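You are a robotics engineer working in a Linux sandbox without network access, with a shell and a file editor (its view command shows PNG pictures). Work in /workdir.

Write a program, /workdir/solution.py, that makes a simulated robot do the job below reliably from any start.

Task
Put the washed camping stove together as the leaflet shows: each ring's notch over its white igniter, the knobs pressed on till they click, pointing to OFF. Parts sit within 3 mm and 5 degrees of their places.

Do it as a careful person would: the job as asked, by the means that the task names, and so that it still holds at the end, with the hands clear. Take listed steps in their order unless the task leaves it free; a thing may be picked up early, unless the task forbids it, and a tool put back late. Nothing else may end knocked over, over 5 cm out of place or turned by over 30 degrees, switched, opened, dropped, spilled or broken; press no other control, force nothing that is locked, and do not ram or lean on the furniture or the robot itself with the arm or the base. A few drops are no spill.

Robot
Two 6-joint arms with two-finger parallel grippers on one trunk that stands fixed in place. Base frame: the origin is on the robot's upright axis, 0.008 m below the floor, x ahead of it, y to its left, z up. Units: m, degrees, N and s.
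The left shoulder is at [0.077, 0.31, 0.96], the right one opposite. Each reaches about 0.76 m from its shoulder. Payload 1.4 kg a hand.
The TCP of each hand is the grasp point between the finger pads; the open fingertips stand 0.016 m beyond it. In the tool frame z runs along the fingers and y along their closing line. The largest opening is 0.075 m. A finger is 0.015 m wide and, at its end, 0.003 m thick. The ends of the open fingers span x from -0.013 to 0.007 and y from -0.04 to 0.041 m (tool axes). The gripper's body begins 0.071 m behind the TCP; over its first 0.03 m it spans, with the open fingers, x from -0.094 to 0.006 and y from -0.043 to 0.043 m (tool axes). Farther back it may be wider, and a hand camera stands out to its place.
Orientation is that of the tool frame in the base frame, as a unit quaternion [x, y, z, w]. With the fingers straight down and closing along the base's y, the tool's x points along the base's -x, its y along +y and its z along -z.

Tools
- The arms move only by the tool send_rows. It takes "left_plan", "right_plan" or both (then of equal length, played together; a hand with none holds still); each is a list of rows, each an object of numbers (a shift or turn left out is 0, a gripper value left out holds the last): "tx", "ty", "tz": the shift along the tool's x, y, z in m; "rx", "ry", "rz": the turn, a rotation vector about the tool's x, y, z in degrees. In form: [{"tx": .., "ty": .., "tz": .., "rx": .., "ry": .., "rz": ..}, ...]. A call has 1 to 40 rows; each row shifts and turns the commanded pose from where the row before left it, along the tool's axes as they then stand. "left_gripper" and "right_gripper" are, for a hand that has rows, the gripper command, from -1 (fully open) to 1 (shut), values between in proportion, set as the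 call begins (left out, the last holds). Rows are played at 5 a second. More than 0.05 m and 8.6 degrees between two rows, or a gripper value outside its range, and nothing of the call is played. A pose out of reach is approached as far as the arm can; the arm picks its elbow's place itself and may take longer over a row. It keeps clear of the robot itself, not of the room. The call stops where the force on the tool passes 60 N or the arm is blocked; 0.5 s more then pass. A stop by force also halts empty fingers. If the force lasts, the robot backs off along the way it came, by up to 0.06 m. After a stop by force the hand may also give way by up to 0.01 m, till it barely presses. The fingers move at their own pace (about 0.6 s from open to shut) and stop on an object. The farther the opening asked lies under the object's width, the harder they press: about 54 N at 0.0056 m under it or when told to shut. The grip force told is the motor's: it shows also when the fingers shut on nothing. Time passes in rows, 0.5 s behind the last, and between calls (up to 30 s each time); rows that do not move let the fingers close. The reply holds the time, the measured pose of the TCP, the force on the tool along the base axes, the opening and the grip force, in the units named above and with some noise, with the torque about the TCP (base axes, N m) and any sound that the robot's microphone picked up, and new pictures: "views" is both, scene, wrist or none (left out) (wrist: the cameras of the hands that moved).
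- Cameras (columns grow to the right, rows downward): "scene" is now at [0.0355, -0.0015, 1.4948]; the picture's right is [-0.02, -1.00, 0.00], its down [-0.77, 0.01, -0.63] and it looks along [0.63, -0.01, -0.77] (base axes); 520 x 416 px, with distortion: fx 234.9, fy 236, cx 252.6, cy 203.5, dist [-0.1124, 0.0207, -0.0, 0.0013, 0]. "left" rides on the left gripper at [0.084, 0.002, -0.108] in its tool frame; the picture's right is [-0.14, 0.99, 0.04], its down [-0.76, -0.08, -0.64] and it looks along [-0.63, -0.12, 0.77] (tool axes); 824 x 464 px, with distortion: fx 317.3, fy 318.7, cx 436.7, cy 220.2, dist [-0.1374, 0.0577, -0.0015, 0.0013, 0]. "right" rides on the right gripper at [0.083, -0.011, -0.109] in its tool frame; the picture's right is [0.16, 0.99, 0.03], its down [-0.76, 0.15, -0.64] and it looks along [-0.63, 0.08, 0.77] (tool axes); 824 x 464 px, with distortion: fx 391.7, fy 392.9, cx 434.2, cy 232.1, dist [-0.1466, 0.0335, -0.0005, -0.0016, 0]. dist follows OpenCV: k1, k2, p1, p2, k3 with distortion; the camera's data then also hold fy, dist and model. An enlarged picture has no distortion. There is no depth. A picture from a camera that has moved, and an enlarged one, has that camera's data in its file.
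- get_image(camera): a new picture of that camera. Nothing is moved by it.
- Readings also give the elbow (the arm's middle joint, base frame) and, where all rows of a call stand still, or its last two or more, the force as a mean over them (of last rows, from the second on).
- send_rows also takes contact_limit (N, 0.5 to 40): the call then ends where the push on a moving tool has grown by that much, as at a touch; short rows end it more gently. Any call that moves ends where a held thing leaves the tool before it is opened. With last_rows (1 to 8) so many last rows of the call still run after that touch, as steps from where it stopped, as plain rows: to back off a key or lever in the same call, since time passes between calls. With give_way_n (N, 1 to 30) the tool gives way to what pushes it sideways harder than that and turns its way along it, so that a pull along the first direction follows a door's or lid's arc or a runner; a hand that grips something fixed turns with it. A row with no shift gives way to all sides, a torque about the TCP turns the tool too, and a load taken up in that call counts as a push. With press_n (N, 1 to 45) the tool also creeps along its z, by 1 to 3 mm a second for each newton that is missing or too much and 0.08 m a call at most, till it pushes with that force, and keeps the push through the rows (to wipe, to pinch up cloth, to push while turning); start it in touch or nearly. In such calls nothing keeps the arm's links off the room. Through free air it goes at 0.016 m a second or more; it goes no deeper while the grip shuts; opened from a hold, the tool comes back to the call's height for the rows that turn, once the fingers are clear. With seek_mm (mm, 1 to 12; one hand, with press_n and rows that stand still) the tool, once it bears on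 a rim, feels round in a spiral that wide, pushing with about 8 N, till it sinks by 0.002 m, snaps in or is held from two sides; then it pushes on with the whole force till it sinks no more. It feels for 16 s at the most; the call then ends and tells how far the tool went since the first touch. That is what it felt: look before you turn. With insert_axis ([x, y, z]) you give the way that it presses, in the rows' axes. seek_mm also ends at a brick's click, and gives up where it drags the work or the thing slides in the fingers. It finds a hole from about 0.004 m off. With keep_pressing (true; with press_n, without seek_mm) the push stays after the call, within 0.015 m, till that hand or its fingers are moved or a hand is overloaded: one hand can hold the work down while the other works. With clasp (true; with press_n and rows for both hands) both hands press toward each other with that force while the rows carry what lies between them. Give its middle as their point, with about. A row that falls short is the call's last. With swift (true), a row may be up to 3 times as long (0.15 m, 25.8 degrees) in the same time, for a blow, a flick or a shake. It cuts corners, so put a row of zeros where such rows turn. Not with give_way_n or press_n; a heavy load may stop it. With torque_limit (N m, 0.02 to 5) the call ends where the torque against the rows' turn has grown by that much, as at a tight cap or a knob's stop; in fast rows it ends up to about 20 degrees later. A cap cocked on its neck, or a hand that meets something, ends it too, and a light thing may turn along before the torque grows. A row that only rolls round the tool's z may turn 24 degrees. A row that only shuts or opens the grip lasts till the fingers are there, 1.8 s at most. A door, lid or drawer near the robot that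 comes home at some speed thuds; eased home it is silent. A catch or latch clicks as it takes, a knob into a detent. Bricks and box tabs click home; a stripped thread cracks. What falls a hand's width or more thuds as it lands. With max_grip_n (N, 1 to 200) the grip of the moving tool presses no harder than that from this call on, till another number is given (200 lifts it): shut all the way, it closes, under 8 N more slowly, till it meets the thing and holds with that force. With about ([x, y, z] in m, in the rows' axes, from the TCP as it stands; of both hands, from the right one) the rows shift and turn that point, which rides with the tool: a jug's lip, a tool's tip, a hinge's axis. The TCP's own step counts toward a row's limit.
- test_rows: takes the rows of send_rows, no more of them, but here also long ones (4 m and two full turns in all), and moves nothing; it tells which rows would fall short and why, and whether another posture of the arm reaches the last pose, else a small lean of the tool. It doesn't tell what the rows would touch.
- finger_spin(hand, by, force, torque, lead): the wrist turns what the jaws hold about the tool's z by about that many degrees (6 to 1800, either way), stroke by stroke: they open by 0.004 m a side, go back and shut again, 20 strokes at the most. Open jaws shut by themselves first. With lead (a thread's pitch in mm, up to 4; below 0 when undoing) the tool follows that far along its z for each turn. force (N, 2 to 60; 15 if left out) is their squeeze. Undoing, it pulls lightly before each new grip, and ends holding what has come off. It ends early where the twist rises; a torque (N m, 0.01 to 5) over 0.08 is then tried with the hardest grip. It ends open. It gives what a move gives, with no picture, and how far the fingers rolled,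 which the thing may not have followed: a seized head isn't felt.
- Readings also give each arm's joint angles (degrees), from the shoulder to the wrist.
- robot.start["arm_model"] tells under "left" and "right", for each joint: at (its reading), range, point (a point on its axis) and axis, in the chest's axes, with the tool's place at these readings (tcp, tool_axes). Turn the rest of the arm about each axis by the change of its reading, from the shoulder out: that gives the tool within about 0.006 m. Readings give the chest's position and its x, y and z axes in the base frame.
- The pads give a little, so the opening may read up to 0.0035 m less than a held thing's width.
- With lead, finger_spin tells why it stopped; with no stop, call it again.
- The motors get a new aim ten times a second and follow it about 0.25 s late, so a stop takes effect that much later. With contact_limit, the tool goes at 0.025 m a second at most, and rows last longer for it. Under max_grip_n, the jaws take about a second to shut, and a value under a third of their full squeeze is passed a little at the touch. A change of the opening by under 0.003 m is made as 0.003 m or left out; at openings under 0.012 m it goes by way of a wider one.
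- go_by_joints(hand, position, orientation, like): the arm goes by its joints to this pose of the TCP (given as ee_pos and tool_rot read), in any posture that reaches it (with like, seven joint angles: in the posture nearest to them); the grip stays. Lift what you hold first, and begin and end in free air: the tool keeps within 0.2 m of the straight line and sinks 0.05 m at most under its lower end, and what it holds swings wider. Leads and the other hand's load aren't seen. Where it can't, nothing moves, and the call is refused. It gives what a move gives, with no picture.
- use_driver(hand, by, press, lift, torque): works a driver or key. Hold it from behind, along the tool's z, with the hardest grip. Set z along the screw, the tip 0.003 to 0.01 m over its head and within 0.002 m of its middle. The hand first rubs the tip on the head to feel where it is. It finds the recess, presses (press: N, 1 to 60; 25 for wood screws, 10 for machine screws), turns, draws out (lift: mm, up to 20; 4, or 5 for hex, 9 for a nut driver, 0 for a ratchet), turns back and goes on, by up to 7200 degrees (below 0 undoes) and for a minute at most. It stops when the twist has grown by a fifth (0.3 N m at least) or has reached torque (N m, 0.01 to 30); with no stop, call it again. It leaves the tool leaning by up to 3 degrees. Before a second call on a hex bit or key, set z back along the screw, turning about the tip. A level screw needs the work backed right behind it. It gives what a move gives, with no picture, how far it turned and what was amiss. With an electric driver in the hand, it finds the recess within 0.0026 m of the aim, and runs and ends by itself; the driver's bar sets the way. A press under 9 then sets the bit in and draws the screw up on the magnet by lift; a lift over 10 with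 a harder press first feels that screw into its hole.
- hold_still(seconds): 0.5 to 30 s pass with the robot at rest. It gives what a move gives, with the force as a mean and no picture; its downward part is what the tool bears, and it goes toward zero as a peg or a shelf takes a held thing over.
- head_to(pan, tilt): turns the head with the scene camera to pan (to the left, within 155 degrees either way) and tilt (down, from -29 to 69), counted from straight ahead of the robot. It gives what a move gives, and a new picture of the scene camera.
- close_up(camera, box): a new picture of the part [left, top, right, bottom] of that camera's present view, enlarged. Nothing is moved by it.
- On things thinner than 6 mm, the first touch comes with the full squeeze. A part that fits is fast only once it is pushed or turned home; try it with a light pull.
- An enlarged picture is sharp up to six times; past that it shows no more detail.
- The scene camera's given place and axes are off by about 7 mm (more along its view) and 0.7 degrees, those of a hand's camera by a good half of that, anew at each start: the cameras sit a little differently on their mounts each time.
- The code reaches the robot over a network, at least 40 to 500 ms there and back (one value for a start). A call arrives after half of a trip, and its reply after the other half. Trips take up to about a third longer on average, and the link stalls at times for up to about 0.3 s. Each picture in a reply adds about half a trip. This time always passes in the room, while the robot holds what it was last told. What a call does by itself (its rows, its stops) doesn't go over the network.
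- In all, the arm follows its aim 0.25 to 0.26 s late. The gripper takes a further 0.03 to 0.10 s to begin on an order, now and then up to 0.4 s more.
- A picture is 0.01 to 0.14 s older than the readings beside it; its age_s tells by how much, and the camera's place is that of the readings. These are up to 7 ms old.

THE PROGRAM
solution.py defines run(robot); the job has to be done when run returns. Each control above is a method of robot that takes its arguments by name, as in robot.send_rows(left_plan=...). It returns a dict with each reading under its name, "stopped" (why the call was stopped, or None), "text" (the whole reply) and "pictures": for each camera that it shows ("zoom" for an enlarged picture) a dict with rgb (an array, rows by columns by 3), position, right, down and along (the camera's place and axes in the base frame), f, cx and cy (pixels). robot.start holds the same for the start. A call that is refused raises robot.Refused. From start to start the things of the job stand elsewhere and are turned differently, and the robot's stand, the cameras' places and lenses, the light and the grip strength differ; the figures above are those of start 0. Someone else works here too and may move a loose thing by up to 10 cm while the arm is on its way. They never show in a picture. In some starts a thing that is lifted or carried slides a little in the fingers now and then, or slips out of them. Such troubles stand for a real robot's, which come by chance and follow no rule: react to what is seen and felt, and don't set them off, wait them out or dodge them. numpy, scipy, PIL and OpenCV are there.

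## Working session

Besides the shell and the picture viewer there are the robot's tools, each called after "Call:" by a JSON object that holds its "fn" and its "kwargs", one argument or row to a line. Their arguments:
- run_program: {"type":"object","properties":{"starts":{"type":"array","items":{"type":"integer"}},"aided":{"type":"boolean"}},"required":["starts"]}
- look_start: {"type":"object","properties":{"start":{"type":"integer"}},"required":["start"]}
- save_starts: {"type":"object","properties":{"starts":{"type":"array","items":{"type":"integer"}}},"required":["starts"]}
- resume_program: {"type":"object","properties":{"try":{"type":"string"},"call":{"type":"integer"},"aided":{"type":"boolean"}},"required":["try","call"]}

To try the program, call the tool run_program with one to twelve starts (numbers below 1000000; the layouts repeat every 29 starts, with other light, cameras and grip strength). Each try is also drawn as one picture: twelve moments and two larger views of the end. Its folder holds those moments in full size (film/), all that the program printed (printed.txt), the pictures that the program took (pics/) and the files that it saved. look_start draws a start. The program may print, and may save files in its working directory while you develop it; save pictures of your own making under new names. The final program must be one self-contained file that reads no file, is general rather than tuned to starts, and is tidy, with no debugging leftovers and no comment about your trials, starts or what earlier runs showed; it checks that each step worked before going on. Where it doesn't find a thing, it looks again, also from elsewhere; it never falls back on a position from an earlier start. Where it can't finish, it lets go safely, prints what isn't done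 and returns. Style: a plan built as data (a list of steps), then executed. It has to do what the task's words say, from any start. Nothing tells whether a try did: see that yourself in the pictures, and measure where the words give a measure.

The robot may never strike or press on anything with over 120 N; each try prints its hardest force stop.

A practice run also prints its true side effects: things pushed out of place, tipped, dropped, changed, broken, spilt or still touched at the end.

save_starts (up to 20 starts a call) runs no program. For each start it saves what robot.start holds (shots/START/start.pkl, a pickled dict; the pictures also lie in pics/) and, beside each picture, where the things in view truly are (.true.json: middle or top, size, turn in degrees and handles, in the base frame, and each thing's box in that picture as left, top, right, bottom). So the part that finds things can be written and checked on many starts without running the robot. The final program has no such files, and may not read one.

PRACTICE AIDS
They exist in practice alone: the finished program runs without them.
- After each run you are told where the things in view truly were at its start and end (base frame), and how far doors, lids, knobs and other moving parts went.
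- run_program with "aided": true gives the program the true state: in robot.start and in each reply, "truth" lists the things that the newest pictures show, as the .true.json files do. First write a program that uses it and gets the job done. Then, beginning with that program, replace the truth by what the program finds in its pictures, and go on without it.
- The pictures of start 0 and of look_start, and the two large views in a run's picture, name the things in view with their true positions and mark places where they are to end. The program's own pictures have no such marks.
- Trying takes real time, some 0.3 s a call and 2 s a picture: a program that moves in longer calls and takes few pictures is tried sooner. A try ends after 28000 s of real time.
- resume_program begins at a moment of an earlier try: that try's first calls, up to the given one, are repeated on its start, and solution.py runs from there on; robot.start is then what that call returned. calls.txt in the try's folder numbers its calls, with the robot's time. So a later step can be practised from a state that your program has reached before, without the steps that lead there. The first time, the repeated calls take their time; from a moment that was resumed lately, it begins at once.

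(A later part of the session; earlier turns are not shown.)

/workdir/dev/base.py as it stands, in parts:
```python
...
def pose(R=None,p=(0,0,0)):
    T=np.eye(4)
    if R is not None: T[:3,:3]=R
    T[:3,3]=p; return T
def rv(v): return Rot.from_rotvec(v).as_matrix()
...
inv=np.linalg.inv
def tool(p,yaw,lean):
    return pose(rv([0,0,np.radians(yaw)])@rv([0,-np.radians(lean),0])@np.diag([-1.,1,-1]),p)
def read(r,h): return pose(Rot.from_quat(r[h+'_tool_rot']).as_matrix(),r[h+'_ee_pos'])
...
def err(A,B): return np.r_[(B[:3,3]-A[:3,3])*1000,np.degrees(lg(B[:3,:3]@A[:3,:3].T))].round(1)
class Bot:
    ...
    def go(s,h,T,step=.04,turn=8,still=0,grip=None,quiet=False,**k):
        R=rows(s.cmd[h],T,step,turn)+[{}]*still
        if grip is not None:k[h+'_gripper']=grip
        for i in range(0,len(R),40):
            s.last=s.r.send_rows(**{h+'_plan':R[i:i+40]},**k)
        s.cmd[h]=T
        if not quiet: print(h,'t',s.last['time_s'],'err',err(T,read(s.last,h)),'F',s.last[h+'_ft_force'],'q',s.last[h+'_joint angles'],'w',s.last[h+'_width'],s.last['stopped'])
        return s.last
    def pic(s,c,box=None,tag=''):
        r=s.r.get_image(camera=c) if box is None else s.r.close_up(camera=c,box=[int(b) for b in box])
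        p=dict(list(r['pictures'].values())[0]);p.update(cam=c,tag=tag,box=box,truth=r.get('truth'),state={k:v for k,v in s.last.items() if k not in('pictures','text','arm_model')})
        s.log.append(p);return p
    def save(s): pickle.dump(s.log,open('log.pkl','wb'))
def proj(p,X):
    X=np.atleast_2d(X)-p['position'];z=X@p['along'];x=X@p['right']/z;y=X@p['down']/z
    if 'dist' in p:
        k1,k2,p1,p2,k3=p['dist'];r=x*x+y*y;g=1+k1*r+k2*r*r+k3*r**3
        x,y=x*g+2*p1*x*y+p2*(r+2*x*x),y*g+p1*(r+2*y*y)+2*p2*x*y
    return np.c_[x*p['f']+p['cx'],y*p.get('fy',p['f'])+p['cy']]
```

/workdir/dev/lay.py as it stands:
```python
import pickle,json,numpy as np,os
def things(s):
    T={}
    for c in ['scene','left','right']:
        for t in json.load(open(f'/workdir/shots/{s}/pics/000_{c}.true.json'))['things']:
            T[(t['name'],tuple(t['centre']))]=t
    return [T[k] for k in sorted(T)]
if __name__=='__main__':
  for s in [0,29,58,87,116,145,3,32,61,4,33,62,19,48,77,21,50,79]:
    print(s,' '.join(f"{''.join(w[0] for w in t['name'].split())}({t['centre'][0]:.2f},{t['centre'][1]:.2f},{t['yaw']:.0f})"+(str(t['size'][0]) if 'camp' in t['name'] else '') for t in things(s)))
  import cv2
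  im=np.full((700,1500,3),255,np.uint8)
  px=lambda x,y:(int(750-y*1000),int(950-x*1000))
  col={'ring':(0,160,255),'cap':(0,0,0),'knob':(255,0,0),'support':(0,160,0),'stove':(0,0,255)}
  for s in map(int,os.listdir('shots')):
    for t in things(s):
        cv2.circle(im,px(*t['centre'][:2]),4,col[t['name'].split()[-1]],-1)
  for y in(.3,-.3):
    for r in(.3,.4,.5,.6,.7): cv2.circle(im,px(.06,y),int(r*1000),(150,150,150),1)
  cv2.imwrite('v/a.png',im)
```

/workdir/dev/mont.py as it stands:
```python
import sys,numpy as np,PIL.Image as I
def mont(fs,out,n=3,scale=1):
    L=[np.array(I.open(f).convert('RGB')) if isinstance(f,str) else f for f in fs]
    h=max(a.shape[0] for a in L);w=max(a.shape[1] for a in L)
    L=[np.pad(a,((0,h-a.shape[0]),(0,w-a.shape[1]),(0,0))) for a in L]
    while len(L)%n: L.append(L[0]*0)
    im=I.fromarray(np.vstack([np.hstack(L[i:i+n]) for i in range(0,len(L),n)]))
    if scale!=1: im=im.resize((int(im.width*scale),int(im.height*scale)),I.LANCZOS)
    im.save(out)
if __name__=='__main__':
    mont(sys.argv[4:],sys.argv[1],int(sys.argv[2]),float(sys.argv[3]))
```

```bash
cd /workdir; cut -c1-200 runs/006_start3/printed.txt | head -80; python3 dev/mont.py v/a.png 3 1 runs/006_start3/pics/0[0-9][1-9]*.png runs/006_start3/pics/0[1-9]0*.png 2>/dev/null || python3 dev/mont.py v/a.png 3 1 runs/006_start3/pics/0[0-9][1-9]*.png
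```

```text
/workdir/runs/006_start3
left t 0.8 err [ 0.2 -0.1  0.   0.   0.   0. ] F [1.1, -0.3, -0.4] q [-37.9, 4.9, 0.0, 100.9, 73.9, 90.7, -37.8] w 0.0749 None
left t 1.6 err [ 0.2 -0.1  0.   0.   0.   0. ] F [0.5, 0.5, -0.5] q [-37.9, 4.9, 0.0, 100.9, 73.9, 90.7, -37.8] w 0.0749 None
left t 2.4 err [ 0.2 -0.1  0.   0.   0.   0. ] F [0.2, 0.1, 0.6] q [-37.9, 4.9, 0.0, 100.9, 73.9, 90.7, -37.8] w 0.0749 None
time_s: 2.4
left_ee_pos: [0.2483, 0.4832, 0.9739]
left_tool_rot: [-0.002, 1.0, 0.006, -0.002]
left_ft_force: [0.2, 0.1, 0.6]
left_mean force: [0.19, -0.19, 0.17]
left_ft_torque: [0.04, 0.01, 0.0]
left_width: 0.0749
left_grip_force: 0.1
left_joint angles: [-37.9, 4.9, 0.0, 100.9, 73.9, 90.7, -37.8]
left_elbow: [0.0931, 0.3261, 1.223]
right_ee_pos: [0.2755, -0.4429, 1.0049]
right_tool_rot: [0.0, 1.0, -0.006, 0.001]
right_ft_force: [-0.3, 0.2, 1.1]
right_mean force: [0.02, 0.33, 0.26]
right_ft_torque: [0.0, -0.02, -0.01]
right_width: 0.0749
right_grip_force: 0.0
right_joint angles: [-28.5, 5.0, 0.0, 93.7, 80.8, 90.6, -28.5]
right_elbow: [0.0981, -0.3211, 1.223]
left joints allow a turn about the tool's z of: [80.0, -170.0]
chest position: [0.0, 0.0001, 0.9599]
chest axes: [[1.0, 0.0, 0.0], [0.0, 1.0, 0.0], [0.0, 0.0, 1.0]]
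head pan, tilt: [7.8, 54.1]
left t 5.0 err [-1.1  2.1 -0.3  0.   0.2 -0.2] F [-2.5, 1.4, -1.0] q [13.0, 33.4, 0.0, 83.9, 43.3, 94.3, 12.1] w 0.0749 None
left t 5.7 err [-1.3  1.2  0.  -0.1  0.2 -0.4] F [-2.7, 0.4, -1.5] q [13.1, 33.4, 0.0, 84.0, 43.3, 94.2, 12.0] w 0.0749 None
left t 6.5 err [-1.3  1.2  0.  -0.1  0.2 -0.4] F [-2.5, 0.7, -0.4] q [13.1, 33.4, 0.0, 84.0, 43.3, 94.2, 12.0] w 0.0749 None
left t 7.3 err [-1.3  1.2  0.  -0.1  0.2 -0.4] F [-1.6, 0.3, 0.3] q [13.1, 33.4, 0.0, 84.0, 43.3, 94.2, 12.0] w 0.0749 None
axis 0
1 [ 3.2 -0.5 -0.2 -0.  -0.1  0. ] [-0.1  0.7 -0.2 -0.1  0.1 -0.4] [-1.4, -0.2, -0.2]
1 [ 5.3 -1.   0.  -0.1 -0.2  0.1] [ 0.   0.2  0.  -0.2 -0.  -0.3] [-1.3, 0.6, -0.2]
1 [ 7.4 -1.2  0.4 -0.1 -0.2  0.1] [ 0.1  0.   0.4 -0.2 -0.  -0.3] [-2.1, 0.0, -0.6]
1 [ 9.2 -1.5  0.4 -0.1 -0.2  0.1] [-0.1 -0.3  0.4 -0.2 -0.  -0.3] [-1.3, 0.4, -0.3]
1 [12.  -1.3 -0.2 -0.2 -0.2  0.2] [ 0.7 -0.1 -0.2 -0.2 -0.  -0.2] [-0.9, 0.3, 0.2]
1 [13.3 -2.6  0.4 -0.  -0.2  0.1] [ 0.  -1.4  0.4 -0.1 -0.  -0.2] [-4.2, 1.6, 0.2]
1 [15.7 -1.9  0.7 -0.2 -0.2  0.2] [ 0.4 -0.7  0.7 -0.2 -0.  -0.2] [-3.5, 0.1, -0.5]
1 [17.7 -2.7  1.  -0.2 -0.2  0.2] [ 0.4 -1.5  1.  -0.2 -0.  -0.2] [-2.2, 0.6, 0.4]
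-1 [16.7 -3.1  0.5 -0.  -0.1  0.1] [ 1.4 -1.9  0.5 -0.1  0.1 -0.2] [1.1, -0.4, 1.1]
-1 [13.  -2.6 -3.   0.1  0.5  0.1] [-0.3 -1.4 -3.   0.   0.7 -0.2] [1.8, -0.6, 0.1]
-1 [10.6 -2.7 -2.2  0.1  0.5  0. ] [-0.7 -1.5 -2.2  0.1  0.7 -0.3] [2.9, -0.8, -0.7]
-1 [ 8.8 -1.3 -2.3  0.1  0.5  0. ] [-0.5 -0.1 -2.3  0.1  0.7 -0.3] [2.4, -0.1, -0.3]
-1 [ 7.  -1.4 -1.6  0.1  0.5  0. ] [-0.3 -0.2 -1.6  0.1  0.7 -0.3] [1.7, 0.0, 0.5]
-1 [ 4.  -1.  -1.8  0.1  0.5  0.1] [-1.3  0.2 -1.8  0.   0.7 -0.2] [2.3, -0.4, 0.9]
-1 [ 2.9 -1.1 -2.2  0.1  0.4  0.1] [-0.4  0.1 -2.2  0.   0.5 -0.2] [3.3, -0.4, 0.1]
-1 [ 1.4 -0.4 -2.4  0.1  0.4  0.1] [ 0.1  0.8 -2.4  0.   0.5 -0.2] [1.6, -0.8, 0.6]
axis 1
1 [-0.3  0.6 -0.4  0.   0.1  0. ] [-0.2 -0.6 -2.8  0.   0.7 -0.2] [0.9, -0.2, -0.2]
1 [-0.7  1.5  0.2 -0.   0.1  0.1] [-0.6 -1.7 -2.2  0.   0.7 -0.1] [1.7, -1.2, -0.5]
1 [-1.   4.2  1.1 -0.  -0.1  0.2] [-0.9 -1.  -1.3  0.   0.4  0. ] [2.7, -1.1, -0.2]
1 [-0.6  6.4  1.1 -0.  -0.1  0.2] [-0.5 -0.8 -1.3  0.   0.4  0. ] [4.8, -2.0, -0.6]
1 [-0.2  9.2  0.9  0.2 -0.   0.3] [-0.1 -0.  -1.5  0.2  0.5  0. ] [-0.6, -0.5, 0.1]
1 [-0.2 11.2  1.6  0.2 -0.2  0.3] [-0.1 -0.  -0.8  0.2  0.3  0. ] [3.1, -0.4, 0.0]
1 [-0.3 12.4  1.3  0.3 -0.1  0.3] [-0.2 -0.8 -1.1  0.3  0.4  0.1] [0.7, -0.7, 0.4]
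1 [-1.3 14.2  0.2  0.3 -0.1  0.3] [-1.2 -1.  -2.2  0.3  0.4  0.1] [0.6, -0.2, 0.3]
-1 [-2.1 13.5 -1.   0.3 -0.   0.3] [-2.   0.3 -3.4  0.3  0.5  0.1] [-0.4, 0.3, -0.4]
-1 [-2.1 12.4 -0.9  0.2 -0.   0.2] [-2.   1.2 -3.3  0.2  0.5 -0.1] [-0.7, -0.3, 0.5]
-1 [-0.7 10.8  1.   0.2 -0.2  0.2] [-0.6  1.6 -1.4  0.2  0.3 -0.1] [-0.4, 0.6, -0.8]
-1 [-1.3  8.3  1.2  0.1 -0.2  0. ] [-1.2  1.1 -1.2  0.2  0.3 -0.2] [-0.7, 0.3, -0.3]
-1 [-1.2  6.1  1.4  0.1 -0.4  0. ] [-1.1  0.9 -1.   0.2  0.2 -0.2] [-0.8, 0.5, -0.4]
-1 [-0.3  4.3  3.1 -0.1 -0.7 -0. ] [-0.2  1.1  0.7 -0.1 -0.1 -0.2] [-0.2, 0.9, -0.6]
-1 [-0.1  1.9  3.2 -0.1 -0.7  0.1] [ 0.   0.7  0.8 -0.1 -0.1 -0.1] [-0.9, 0.5, 0.5]
-1 [-0.7  0.3  3.4 -0.2 -0.7  0.1] [-0.6  1.1  1.  -0.2 -0.1 -0.2] [-1.7, 1.0, 0.1]
axis 2
1 [ 1.1 -0.2  1.8  0.   0.   0. ] [ 0.5  0.9  0.8 -0.2 -0.1 -0.2] [-0.2, -0.8, -0.5]
1 [ 0.1 -0.8  1.5  0.1  0.2  0. ] [-0.5  0.3 -1.5 -0.1  0.1 -0.1] [-0.3, -0.1, -0.3]
1 [-0.5 -0.5  2.   0.1  0.5 -0.1] [-1.1  0.6 -3.  -0.1  0.3 -0.2] [0.5, -0.5, -0.7]
1 [ 0.4 -0.5  3.8  0.1  0.3  0. ] [-0.2  0.6 -3.2 -0.1  0.2 -0.1] [-1.3, 0.9, -0.2]
1 [-0.4 -0.2  5.1  0.1  0.6 -0.1] [-1.   0.9 -3.9 -0.1  0.4 -0.2] [-1.1, -0.2, -0.7]
1 [-0.5  0.4  7.2  0.2  0.7  0. ] [-1.1  1.5 -3.8  0.   0.5 -0.1] [-0.3, 0.4, -1.8]
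1 [ 0.4 -0.3  9.2  0.1  0.6  0. ] [-0.2  0.8 -3.8 -0.1  0.4 -0.1] [-0.7, -0.1, -0.5]
1 [ 0.3 -0.3 10.7  0.1  0.7  0. ] [-0.3  0.8 -4.3 -0.1  0.5 -0.1] [-1.9, 0.3, -0.8]
-1 [ 0.3 -0.3 10.9  0.1  0.7  0. ] [-0.3  0.8 -2.1 -0.1  0.5 -0.1] [0.0, 0.0, -0.3]
-1 [ 0.6 -0.8 10.8  0.1  0.6  0. ] [ 0.   0.3 -0.2 -0.1  0.4 -0.1] [0.9, -0.2, 0.3]
-1 [ 0.6 -1.3  8.7  0.1  0.3  0. ] [ 0.  -0.2 -0.3 -0.1  0.2 -0.1] [1.8, 0.2, 0.7]
-1 [ 0.3 -1.2  7.7  0.1  0.3  0. ] [-0.3 -0.1  0.7 -0.1  0.2 -0.1] [0.6, -0.5, 0.4]
-1 [ 0.5 -1.2  5.7  0.1  0.3  0. ] [-0.1 -0.1  0.7 -0.1  0.2 -0.1] [0.5, -0.1, 0.3]
-1 [ 0.5 -1.1  4.1  0.   0.2 -0. ] [-0.1  0.   1.1 -0.2  0.1 -0.2] [1.4, 0.5, -0.1]
```

View /workdir/v/a.png

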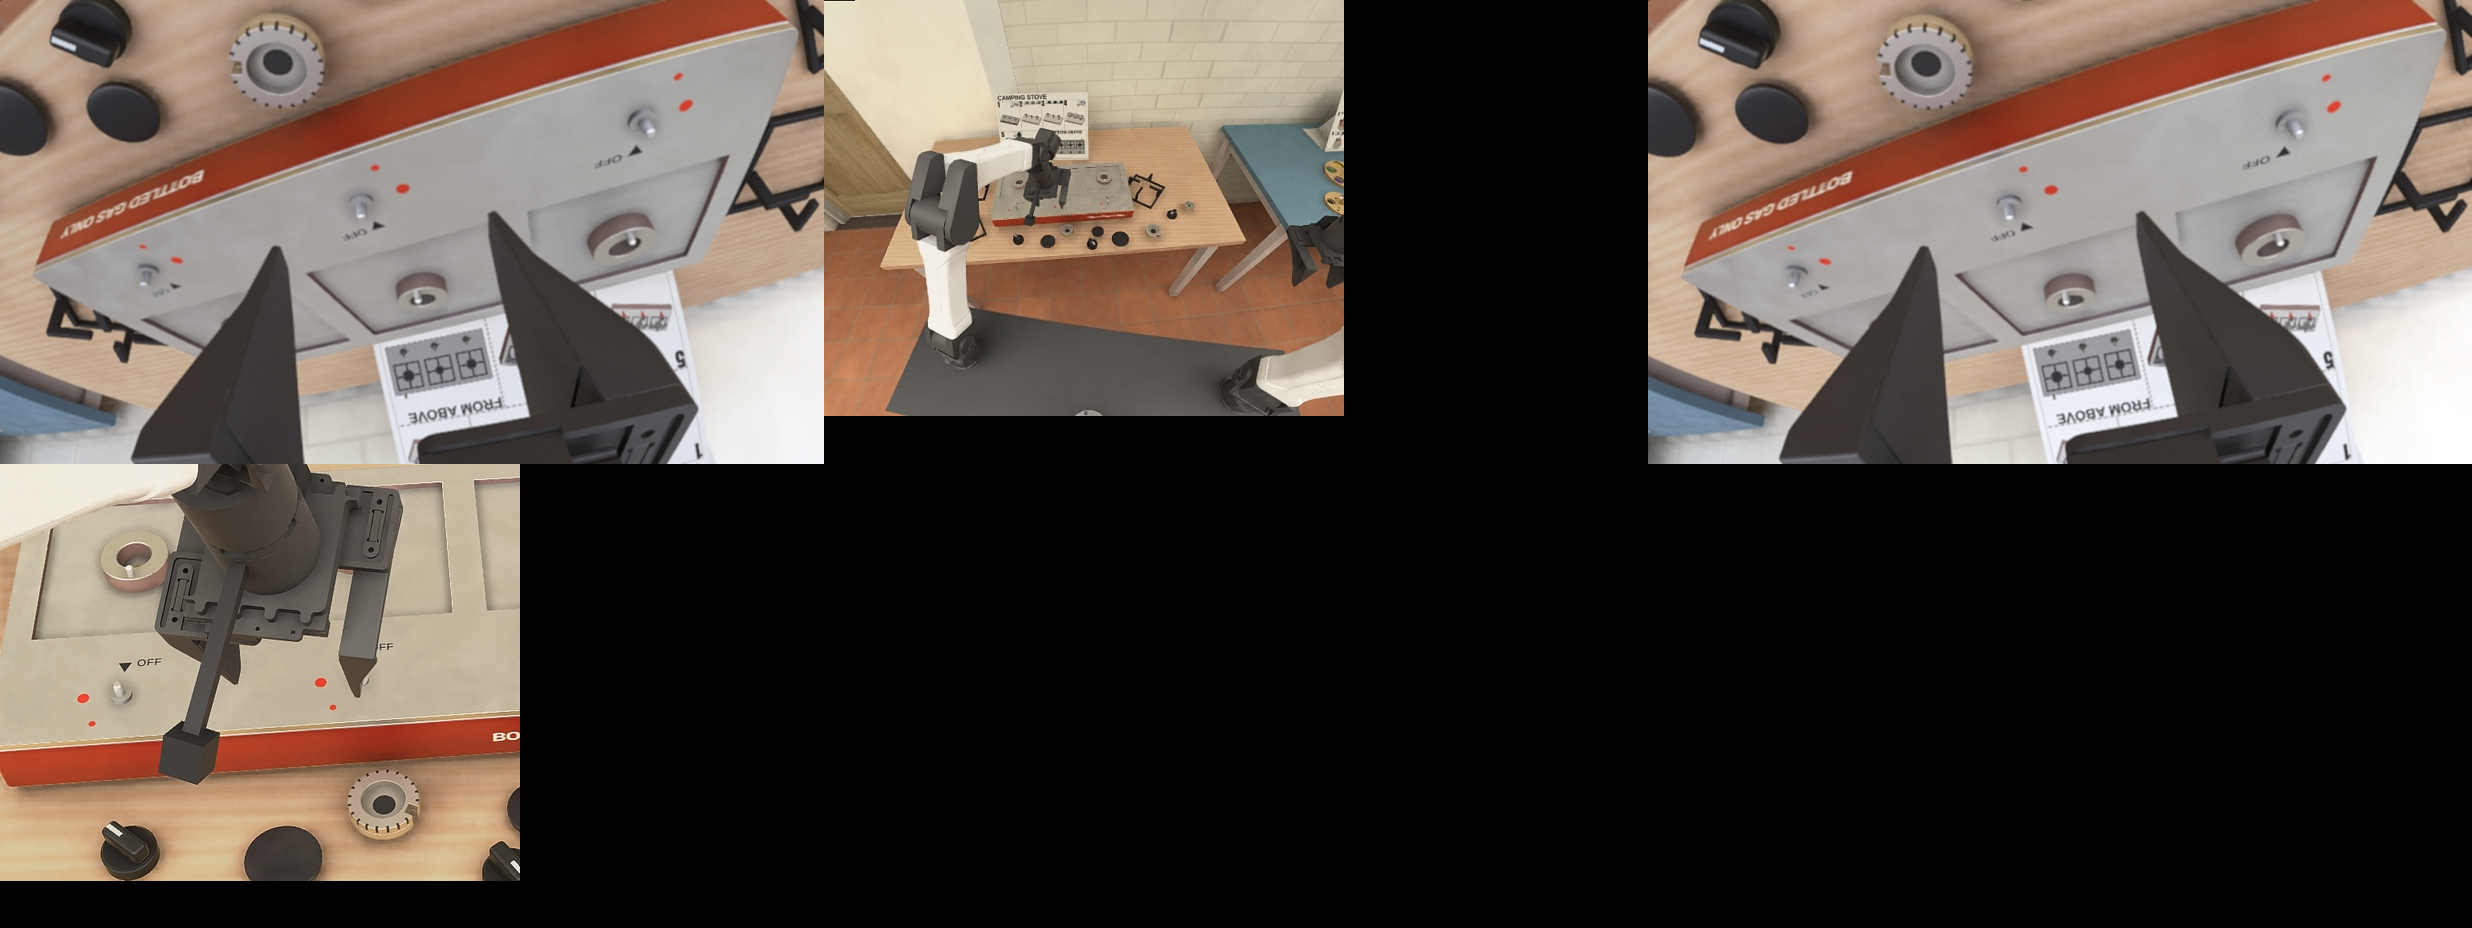

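```bash
cd /workdir; python3 -c "
import sys;sys.path.insert(0,'dev')
from lay import *
for s in [25,16,10]:
    print(s,' '.join(f\"{''.join(w[0] for w in t['name'].split())}({t['centre'][0]:.2f},{t['centre'][1]:.2f},{t['yaw']:.0f})\" for t in things(s)))
"
cat >> dev/base.py <<'E'
def campose(p): return pose(np.c_[p['right'],p['down'],p['along']],p['position'])
def lookat(b,h,X,yaw,lean,dist,up=18):
    M=inv(read(b.r.start,h))@campose(b.r.start['pictures'][h])
    T=tool([0,0,0],yaw,lean);C=T@M
    d=C[:3,:3]@[0,-np.sin(np.radians(up)),np.cos(np.radians(up))]
    T[:3,3]=np.array(X)-dist*d-C[:3,3];return T
def zoom(b,p,X,r,tag=''):
    u=proj(p,X)[0];k=p['f']*r/((np.array(X)-p['position'])@p['along']);H,W=p['rgb'].shape[:2]
    a=k*W/H
    if u[0]<0 or u[0]>W or u[1]<0 or u[1]>H: return
    return b.pic(p['cam'],[max(0,u[0]-a),max(0,u[1]-k),min(W,u[0]+a),min(H,u[1]+k)],tag)
E
cat > solution.py <<'E'
import sys,os; sys.path.insert(0,'/workdir/dev')
from base import *
from lay import things
def run(robot):
    b=Bot(robot);h='left'
    Th=things(25);st=Th[0];s=st['size'][0]/.48
    S=pose(rv([0,0,np.radians(st['yaw'])])*s,[*st['centre'][:2],st['foot_top_z'][0]])
    W=lambda *x:(S@[*x,1])[:3]
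    b.go('right',tool([.2,-.55,1.0],-60,0));b.go('left',tool([.15,.58,1.0],70,0))
    p=b.pic('scene');zoom(b,p,W(0,0,.04),.22,'stove')
    for x in(-.155,0,.155): zoom(b,p,W(x,-.01,.05),.11,'bay')
    for x,yaw,lean,dist in [(-.155,0,-25,.2),(0,0,-25,.2),(.155,-30,-20,.2),(0,60,-10,.2),(0,-70,-10,.2),(0,0,-10,.32),(-.155,0,20,.2),(0,0,38,.2),(.155,-30,20,.2),(-.155,50,30,.2)]:
        T=lookat(b,h,W(x,0,.06),yaw,lean,dist,10);T[2,3]=max(T[2,3],.86)
        b.go(h,T,still=2);p=b.pic(h)
        zoom(b,p,W(x,.03,.06),.04,'burner');zoom(b,p,W(x,-.09,.06),.03,'spindle')
    b.save()
E
```

```text
25 cs(0.53,0.23,-86) lbc(0.33,0.08,-45) lbr(0.44,-0.30,88) mbc(0.37,-0.15,135) mbr(0.30,0.28,107) ps(0.39,0.61,179) ps(0.64,0.58,98) ps(0.65,-0.14,-27) sbc(0.30,0.37,-79) sbr(0.35,-0.00,39) sk(0.30,0.43,113) sk(0.32,-0.11,71) sk(0.46,-0.08,104)
16 cs(0.52,0.11,-81) lbc(0.46,-0.30,-67) lbr(0.54,-0.21,80) mbc(0.31,0.21,51) mbr(0.35,-0.17,-64) ps(0.32,0.53,-160) ps(0.50,0.59,1) ps(0.74,-0.27,9) sbc(0.31,0.05,114) sbr(0.32,0.40,136) sk(0.30,0.15,-134) sk(0.36,-0.02,28) sk(0.61,-0.41,-85)
10 cs(0.55,0.30,-79) lbc(0.33,0.38,9) lbr(0.28,0.47,89) mbc(0.34,0.21,-85) mbr(0.49,-0.08,-131) ps(0.33,0.62,146) ps(0.54,0.63,-87) ps(0.74,-0.06,62) sbc(0.42,-0.03,-6) sbr(0.41,0.05,2) sk(0.34,0.28,-137) sk(0.62,-0.19,58) sk(0.63,0.01,46)
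```

Call:
{"fn": "run_program", "kwargs": {
  "starts": [25],
  "aided": true
}}

```text
start 25: the program ran to its end; ended at 35 s after 36 calls; force stops 0; side effects: none; picture: runs/007_start25/film.png
truly, at the start (base frame, m): medium burner ring middle [0.304, 0.278, 0.751], turned 107.0 degrees; medium burner cap middle [0.371, -0.15, 0.744], turned 135.0 degrees; pan support middle [0.385, 0.615, 0.761], turned 179.0 degrees; small burner ring middle [0.347, -0.003, 0.751], turned 39.0 degrees; small burner cap middle [0.3, 0.374, 0.744], turned -79.0 degrees; pan support middle [0.639, 0.578, 0.761], turned 98.0 degrees; large burner ring middle [0.438, -0.302, 0.751], turned 88.0 degrees; large burner cap middle [0.328, 0.081, 0.744], turned -45.0 degrees; pan support middle [0.648, -0.145, 0.761], turned -27.0 degrees; stove knob middle [0.298, 0.434, 0.751], turned 113.0 degrees; stove knob middle [0.319, -0.109, 0.751], turned 71.0 degrees; stove knob middle [0.457, -0.081, 0.751], turned 104.0 degrees; camping stove middle [0.529, 0.23, 0.776], turned -86.0 degrees
truly, at the end (base frame, m): medium burner ring middle [0.304, 0.278, 0.751], turned 107.0 degrees; medium burner cap middle [0.371, -0.15, 0.744], turned 135.0 degrees; pan support middle [0.385, 0.615, 0.761], turned 179.0 degrees; small burner ring middle [0.347, -0.003, 0.751], turned 39.0 degrees; small burner cap middle [0.3, 0.374, 0.744], turned -79.0 degrees; pan support middle [0.639, 0.578, 0.761], turned 98.0 degrees; large burner ring middle [0.438, -0.302, 0.751], turned 88.0 degrees; large burner cap middle [0.328, 0.081, 0.744], turned -45.0 degrees; pan support middle [0.648, -0.145, 0.761], turned -27.0 degrees; stove knob middle [0.298, 0.434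, 0.751], turned 113.0 degrees; stove knob middle [0.319, -0.109, 0.751], turned 71.0 degrees; stove knob middle [0.457, -0.081, 0.751], turned 104.0 degrees
right t 3.4 err [ 0.4  1.3 -0.3 -0.2  0.1 -0. ] F [-2.1, 2.5, -1.8] q [-60.4, 12.8, 0.0, 85.9, 81.3, 90.2, -0.4] w 0.075 None
left t 6.0 err [-1.1 -0.6  0.2  0.3  0.  -0.2] F [-1.6, -3.4, -1.8] q [-72.0, 14.4, 0.0, 83.7, 81.8, 90.1, -2.2] w 0.075 None
left t 8.9 err [-165.9   84.1   58.8    6.7  -10.3   30.8] F [-1.7, -0.3, -1.2] q [-28.6, 41.6, 0.0, 65.0, 86.9, 93.0, 3.4] w 0.075 None
left t 10.6 err [-155.9  210.2   55.8    7.   -10.7   30. ] F [-1.0, 0.2, -0.7] q [-23.3, 42.5, 0.0, 64.0, 86.8, 92.1, 7.9] w 0.075 None
left t 12.2 err [-129.8  325.6   49.8    4.5   -9.3   50.7] F [-3.3, -0.5, 0.0] q [-14.2, 45.1, 0.0, 60.3, 86.5, 93.6, 7.8] w 0.075 None
left t 15.8 err [-248.6  253.6   50.1    5.1   -7.6   50.1] F [0.5, 0.9, -0.2] q [-51.3, 4.9, 0.0, 116.1, 55.5, 82.7, 58.5] w 0.075 None
left t 20.4 err [-255.6  250.4   50.4    4.6   -7.7   50.8] F [0.4, -0.1, 0.0] q [-28.2, 8.8, 0.0, 112.6, 57.8, 101.4, -46.7] w 0.075 None
left t 23.8 err [-245.1  199.8   38.6    4.8   -7.8   49.6] F [0.3, -1.0, -1.2] q [-38.7, -0.8, 0.0, 97.9, 84.2, 90.8, 11.0] w 0.075 None
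left t 26.6 err [-356.4  160.5   46.6    5.2   -8.    50.5] F [0.4, 0.7, 0.6] q [-79.3, -17.1, 0.0, 137.7, 32.8, 77.5, -26.0] w 0.075 None
left t 28.7 err [-232.9  216.3   44.7    5.    -8.4   49.9] F [-1.1, -0.4, 1.5] q [-30.1, -40.3, 0.0, 157.7, 17.3, 105.2, 13.4] w 0.075 None
left t 30.9 err [-137.6  290.5   44.9    5.3   -8.4   50.9] F [-1.9, 0.3, -0.8] q [-10.3, -1.1, 0.0, 124.7, 29.9, 100.1, 7.2] w 0.075 None
left t 34.4 err [-331.7  179.    46.9    4.9   -7.9   49.9] F [0.6, -0.1, 0.1] q [-61.2, -25.2, 0.0, 145.4, 26.7, 107.8, 35.1] w 0.075 None
```

```bash
cd /workdir; cat >> dev/base.py <<'E'
SIDE={'left':1,'right':-1}
R0=np.array([[0,0,1.],[0,1,0],[-1,0,0]])
L1,L2,A2=.264,np.hypot(.245,.06),np.arctan2(.06,.245)
LIM=np.radians([[-148,148],[-88,118],[2,175],[-88,88],[-88,88],[-118,118]])
def ik(h,T):
    w=T[:3,3]-T[:3,:3]@[.044,0,.1663]-[.06,.3*SIDE[h],.96]
    a=np.arctan2(w[1],w[0])
    P,b,c=Rot.from_matrix(rv([0,0,-a])@T[:3,:3]@R0.T).as_euler('YZX')
    x=np.hypot(w[0],w[1])-.02-.074*np.cos(P);z=w[2]+.074*np.sin(P)
    k=(x*x+z*z-L1*L1-L2*L2)/(2*L1*L2)
    if abs(k)>1: return None
    e=np.arccos(k);q2=np.arctan2(x,z)-np.arctan2(L2*np.sin(e),L1+L2*k);q3=e+A2
    return np.array([a,q2,q3,P-q2-q3+np.pi/2,b,c])
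def ok(h,T,m=4):
    q=ik(h,T);m=np.radians(m)
    return q is not None and (q>LIM[:,0]+m).all() and (q<LIM[:,1]-m).all() and q[2]>np.radians(28)
E
python3 - <<'E'
import sys;sys.path.insert(0,'/workdir/dev')
from base import *
d=pickle.load(open('/workdir/shots/0/start.pkl','rb'))
for h in SIDE: print(np.degrees(ik(h,read(d,h))),d[h+'_joint angles'])
for z in(.745,.77,.81,.86,.92):
    print(z,[(l,)+(lambda a:(int(min(a)*1000),int(max(a)*1000)) if a else ())([r for r in np.arange(.15,.8,.005) if ok('left',tool([.06+r,.3,z],0,l))]) for l in(-30,-15,0,15,25,35,45,55)])
E
```

```text
[29.3593  5.3467 97.3639 76.8529  0.5435 29.2467] [-29.4, 5.4, 0.0, 97.3, 77.0, 90.6, -29.3]
[30.4448 14.4503 86.4613 78.8737  0.1399 30.2159] [30.5, 14.5, 0.0, 86.4, 78.9, 89.8, 30.3]
0.745 [(-30, 150, 350), (-15, 150, 425), (0, 150, 485), (15, 150, 550), (25, 185, 590), (35, 225, 630), (45, 265, 670), (55, 295, 700)]
0.77 [(-30, 150, 340), (-15, 150, 420), (0, 150, 485), (15, 150, 545), (25, 175, 590), (35, 220, 630), (45, 265, 670), (55, 295, 700)]
0.81 [(-30, 150, 320), (-15, 150, 405), (0, 150, 480), (15, 150, 540), (25, 150, 585), (35, 195, 625), (45, 250, 665), (55, 295, 700)]
0.86 [(-30, 150, 285), (-15, 150, 380), (0, 150, 465), (15, 150, 530), (25, 150, 575), (35, 150, 615), (45, 180, 660), (55, 265, 695)]
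0.92 [(-30, 150, 200), (-15, 150, 320), (0, 150, 430), (15, 150, 505), (25, 150, 550), (35, 150, 600), (45, 150, 645), (55, 160, 685)]
```

```bash
cd /workdir; cat > solution.py <<'E'
import sys,os; sys.path.insert(0,'/workdir/dev')
from base import *
from lay import things
def run(robot):
    b=Bot(robot);h='left'
    Th=things(25);st=Th[0];s=st['size'][0]/.48
    S=pose(rv([0,0,np.radians(st['yaw'])])*s,[*st['centre'][:2],st['foot_top_z'][0]])
    W=lambda *x:(S@[*x,1])[:3]
    b.go('right',tool([.2,-.55,1.0],-60,0));b.go('left',tool([.15,.58,1.0],70,0))
    p=b.pic('scene');zoom(b,p,W(0,0,.04),.22,'stove')
    for x in(-.155,0,.155): zoom(b,p,W(x,-.01,.05),.11,'bay')
    for t in Th[1:]: zoom(b,p,t['centre'],.09,t['name'])
    def view(X,yaw,lean,dist,zmin):
        for l in range(lean,60,3):
            T=lookat(b,h,X,yaw,l,dist,10);T[2,3]=max(T[2,3],zmin)
            if ok(h,T): break
        else: print('no');return
        if np.abs(err(b.cmd[h],read(b.last,h))).max()>6: b.cmd[h]=read(b.last,h)
        b.go(h,T,still=2);return b.pic(h)
    for x,yaw,lean,dist in [(-.155,0,-25,.2),(0,0,-25,.2),(.155,-30,-20,.2),(0,60,-10,.2),(0,-70,-10,.2),(0,0,-10,.32),(-.155,0,20,.2),(0,0,38,.2),(.155,-30,20,.2),(-.155,50,30,.2)]:
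        p=view(W(x,0,.06),yaw,lean,dist,.85)
        if p: zoom(b,p,W(x,.03,.06),.05,'burner');zoom(b,p,W(x,-.09,.06),.04,'spindle')
    for yaw in(0,70,-80):
        p=view(W(-.155,-.09,.06),yaw,-25,.17,.84)
        if p: zoom(b,p,W(-.155,-.09,.06),.025,'spindle')
    for t in Th[1:]:
        if t['centre'][1]>.25 and t['centre'][0]<.45:
            big='pan' in t['name']
            for yaw,lean in[(0,-30),(70,-25),(0,25),(-50,25),(40,35)]:
                p=view(t['centre'],yaw,lean,.24 if big else .18,.84 if big else .83)
                if p: zoom(b,p,t['centre'],.1 if big else .04,t['name'])
    b.save()
E
```

```text
(no output)
```

Call:
{"fn": "run_program", "kwargs": {
  "starts": [25],
  "aided": true
}}

```text
start 25: the program ran to its end; ended at 111 s after 125 calls; force stops 0; side effects: none; picture: runs/008_start25/film.png
truly, at the start (base frame, m): medium burner ring middle [0.304, 0.278, 0.751], turned 107.0 degrees; medium burner cap middle [0.371, -0.15, 0.744], turned 135.0 degrees; pan support middle [0.385, 0.615, 0.761], turned 179.0 degrees; small burner ring middle [0.347, -0.003, 0.751], turned 39.0 degrees; small burner cap middle [0.3, 0.374, 0.744], turned -79.0 degrees; pan support middle [0.639, 0.578, 0.761], turned 98.0 degrees; large burner ring middle [0.438, -0.302, 0.751], turned 88.0 degrees; large burner cap middle [0.328, 0.081, 0.744], turned -45.0 degrees; pan support middle [0.648, -0.145, 0.761], turned -27.0 degrees; stove knob middle [0.298, 0.434, 0.751], turned 113.0 degrees; stove knob middle [0.319, -0.109, 0.751], turned 71.0 degrees; stove knob middle [0.457, -0.081, 0.751], turned 104.0 degrees; camping stove middle [0.529, 0.23, 0.776], turned -86.0 degrees
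truly, at the end (base frame, m): medium burner ring middle [0.304, 0.278, 0.751], turned 107.0 degrees; medium burner cap middle [0.371, -0.15, 0.744], turned 135.0 degrees; pan support middle [0.385, 0.615, 0.761], turned 179.0 degrees; small burner ring middle [0.347, -0.003, 0.751], turned 39.0 degrees; small burner cap middle [0.3, 0.374, 0.744], turned -79.0 degrees; pan support middle [0.639, 0.578, 0.761], turned 98.0 degrees; large burner ring middle [0.438, -0.302, 0.751], turned 88.0 degrees; large burner cap middle [0.328, 0.081, 0.744], turned -45.0 degrees; pan support middle [0.648, -0.145, 0.761], turned -27.0 degrees; stove knob middle [0.298, 0.434, 0.751], turned 113.0 degrees; stove knob middle [0.319, -0.109, 0.751], turned 71.0 degrees; stove knob middle [0.457, -0.081, 0.751], turned 104.0 degrees; camping stove middle [0.529, 0.23, 0.776], turned -86.0 degrees
5  6.  -0.4  2.  -0. ] F [1.2, -0.3, -1.2] q [3.7, 44.5, 0.0, 90.9, 76.7, 87.7, 2.9] w 0.075 None
left t 50.4 err [ 0.1  1.4 -0.2 -0.1 -0.1 -0.8] F [1.5, -0.9, 0.4] q [-18.1, 25.5, 0.0, 119.2, 51.6, 70.7, 48.2] w 0.075 None
left t 54.0 err [ 0.2  2.5 -0.1 -0.5  0.2 -0.3] F [1.0, -0.4, -0.7] q [5.5, -13.9, 0.0, 154.1, 15.0, 91.7, 5.0] w 0.075 None
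left t 56.8 err [ 0.2  1.6 -0.7 -0.3 -0.4 -0.6] F [-0.3, -0.7, 0.1] q [-6.3, -7.0, 0.0, 147.8, 24.4, 69.0, -54.1] w 0.075 None
left t 60.5 err [-0.5  2.1 -0.3 -0.2 -0.3 -0.9] F [-1.3, 0.2, -0.3] q [24.0, -10.9, 0.0, 153.4, 19.6, 120.7, 58.3] w 0.075 None
left t 63.9 err [ 5.2 -1.2 -1.  -0.2 -0.5 -0.2] F [-2.0, -2.5, -0.5] q [-39.9, 58.9, 0.0, 45.8, 81.9, 95.3, -40.0] w 0.075 None
left t 67.1 err [ 3.1  0.1 -3.6 -0.6  0.1 -1.1] F [2.2, 0.5, 0.1] q [-45.8, 59.7, 0.0, 44.8, 82.4, 87.0, 22.8] w 0.075 None
left t 70.6 err [ 4.4  0.3 -3.1 -0.4  0.5 -0.3] F [1.0, 0.5, 0.1] q [-54.6, 28.4, 0.0, 102.2, 34.9, 69.9, -52.2] w 0.075 None
left t 73.3 err [ 6.5  0.1  1.1 -0.  -0.4 -0.4] F [0.1, -0.9, 0.7] q [-56.4, 54.4, 0.0, 56.2, 76.9, 65.8, -108.6] w 0.075 None
left t 77.1 err [-2.2  1.9 -2.6 -0.4  0.4 -0.6] F [0.1, 1.6, -1.4] q [-46.7, 11.1, 0.0, 131.5, 3.0, 85.8, -6.0] w 0.075 None
left t 80.5 err [-2.7  2.1 -0.2  0.5 -0.3 -0. ] F [-0.6, 0.0, 0.6] q [-11.2, 44.1, 0.0, 91.4, 73.7, 95.9, -9.5] w 0.075 None
left t 83.7 err [-2.7  0.4 -1.8 -0.4  0.6 -0.7] F [1.0, 0.3, -0.3] q [-33.9, 33.7, 0.0, 107.0, 60.9, 75.9, 32.8] w 0.075 None
left t 87.5 err [-2.6  2.  -1.2 -0.3  0.7  0.2] F [-0.2, 0.6, 0.4] q [-22.4, -11.0, 0.0, 151.9, 16.5, 80.7, -20.4] w 0.075 None
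left t 90.2 err [-2.4  0.7 -0.7 -0.2  0.1  0. ] F [1.5, 0.3, -0.3] q [-30.2, 1.3, 0.0, 139.5, 34.8, 65.3, -79.1] w 0.075 None
left t 94.0 err [-2.7  1.5 -0.8 -0.3  0.4 -0.3] F [0.3, 0.0, -0.3] q [-6.0, -19.0, 0.0, 160.5, 8.8, 108.3, 28.7] w 0.075 None
left t 97.4 err [-1.2 -0.2 -0.7 -0.2 -0.3  0.1] F [-1.4, -0.4, 0.3] q [-19.7, 46.8, 0.0, 86.3, 75.2, 99.4, -17.3] w 0.075 None
left t 100.6 err [-2.1  0.4 -2.2 -0.5  0.7 -1.2] F [1.2, 1.2, -0.1] q [-41.5, 40.9, 0.0, 94.8, 67.7, 79.0, 25.1] w 0.075 None
left t 104.2 err [-1.6  1.9 -0.5 -0.2  0.5 -0.3] F [0.1, 0.3, -0.8] q [-36.7, -3.6, 0.0, 145.3, 18.5, 75.4, -34.3] w 0.075 None
left t 107.0 err [-1.7  2.  -0.6  0.   0.4 -0.2] F [1.3, -0.8, -0.3] q [-41.4, 9.8, 0.0, 129.6, 41.6, 65.3, -91.8] w 0.075 None
left t 110.7 err [-0.9  2.4  0.  -0.3  0.3 -0.6] F [0.6, 0.1, 0.4] q [-25.0, -15.0, 0.0, 158.7, 2.6, 98.1, 12.0] w 0.075 None
```

```bash
cd /workdir; python3 - <<'E'
import sys;sys.path.insert(0,'/workdir/dev')
from base import *;from mont import mont;import cv2
L=pickle.load(open('runs/008_start25/log.pkl','rb'))
def crop(i):
    a=L[i]['rgb'];H,W=a.shape[:2];a=a[:,(W-H)//2:(W+H)//2][::-1,::-1].copy();cv2.putText(a,str(i),(5,25),0,.9,(0,0,255),2);return a
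sel=lambda f:[i for i,p in enumerate(L) if p['cam']=='left' and f(p['tag'])]
mont([crop(i) for i in sel(lambda t:t=='burner')[:8]+sel(lambda t:t=='spindle')[-7:]],'v/a.png',5,.8)
mont([crop(i) for i in sel(lambda t:t not in('','burner','spindle'))],'v/b.png',5,.8)
E
```

```text
(no output)
```

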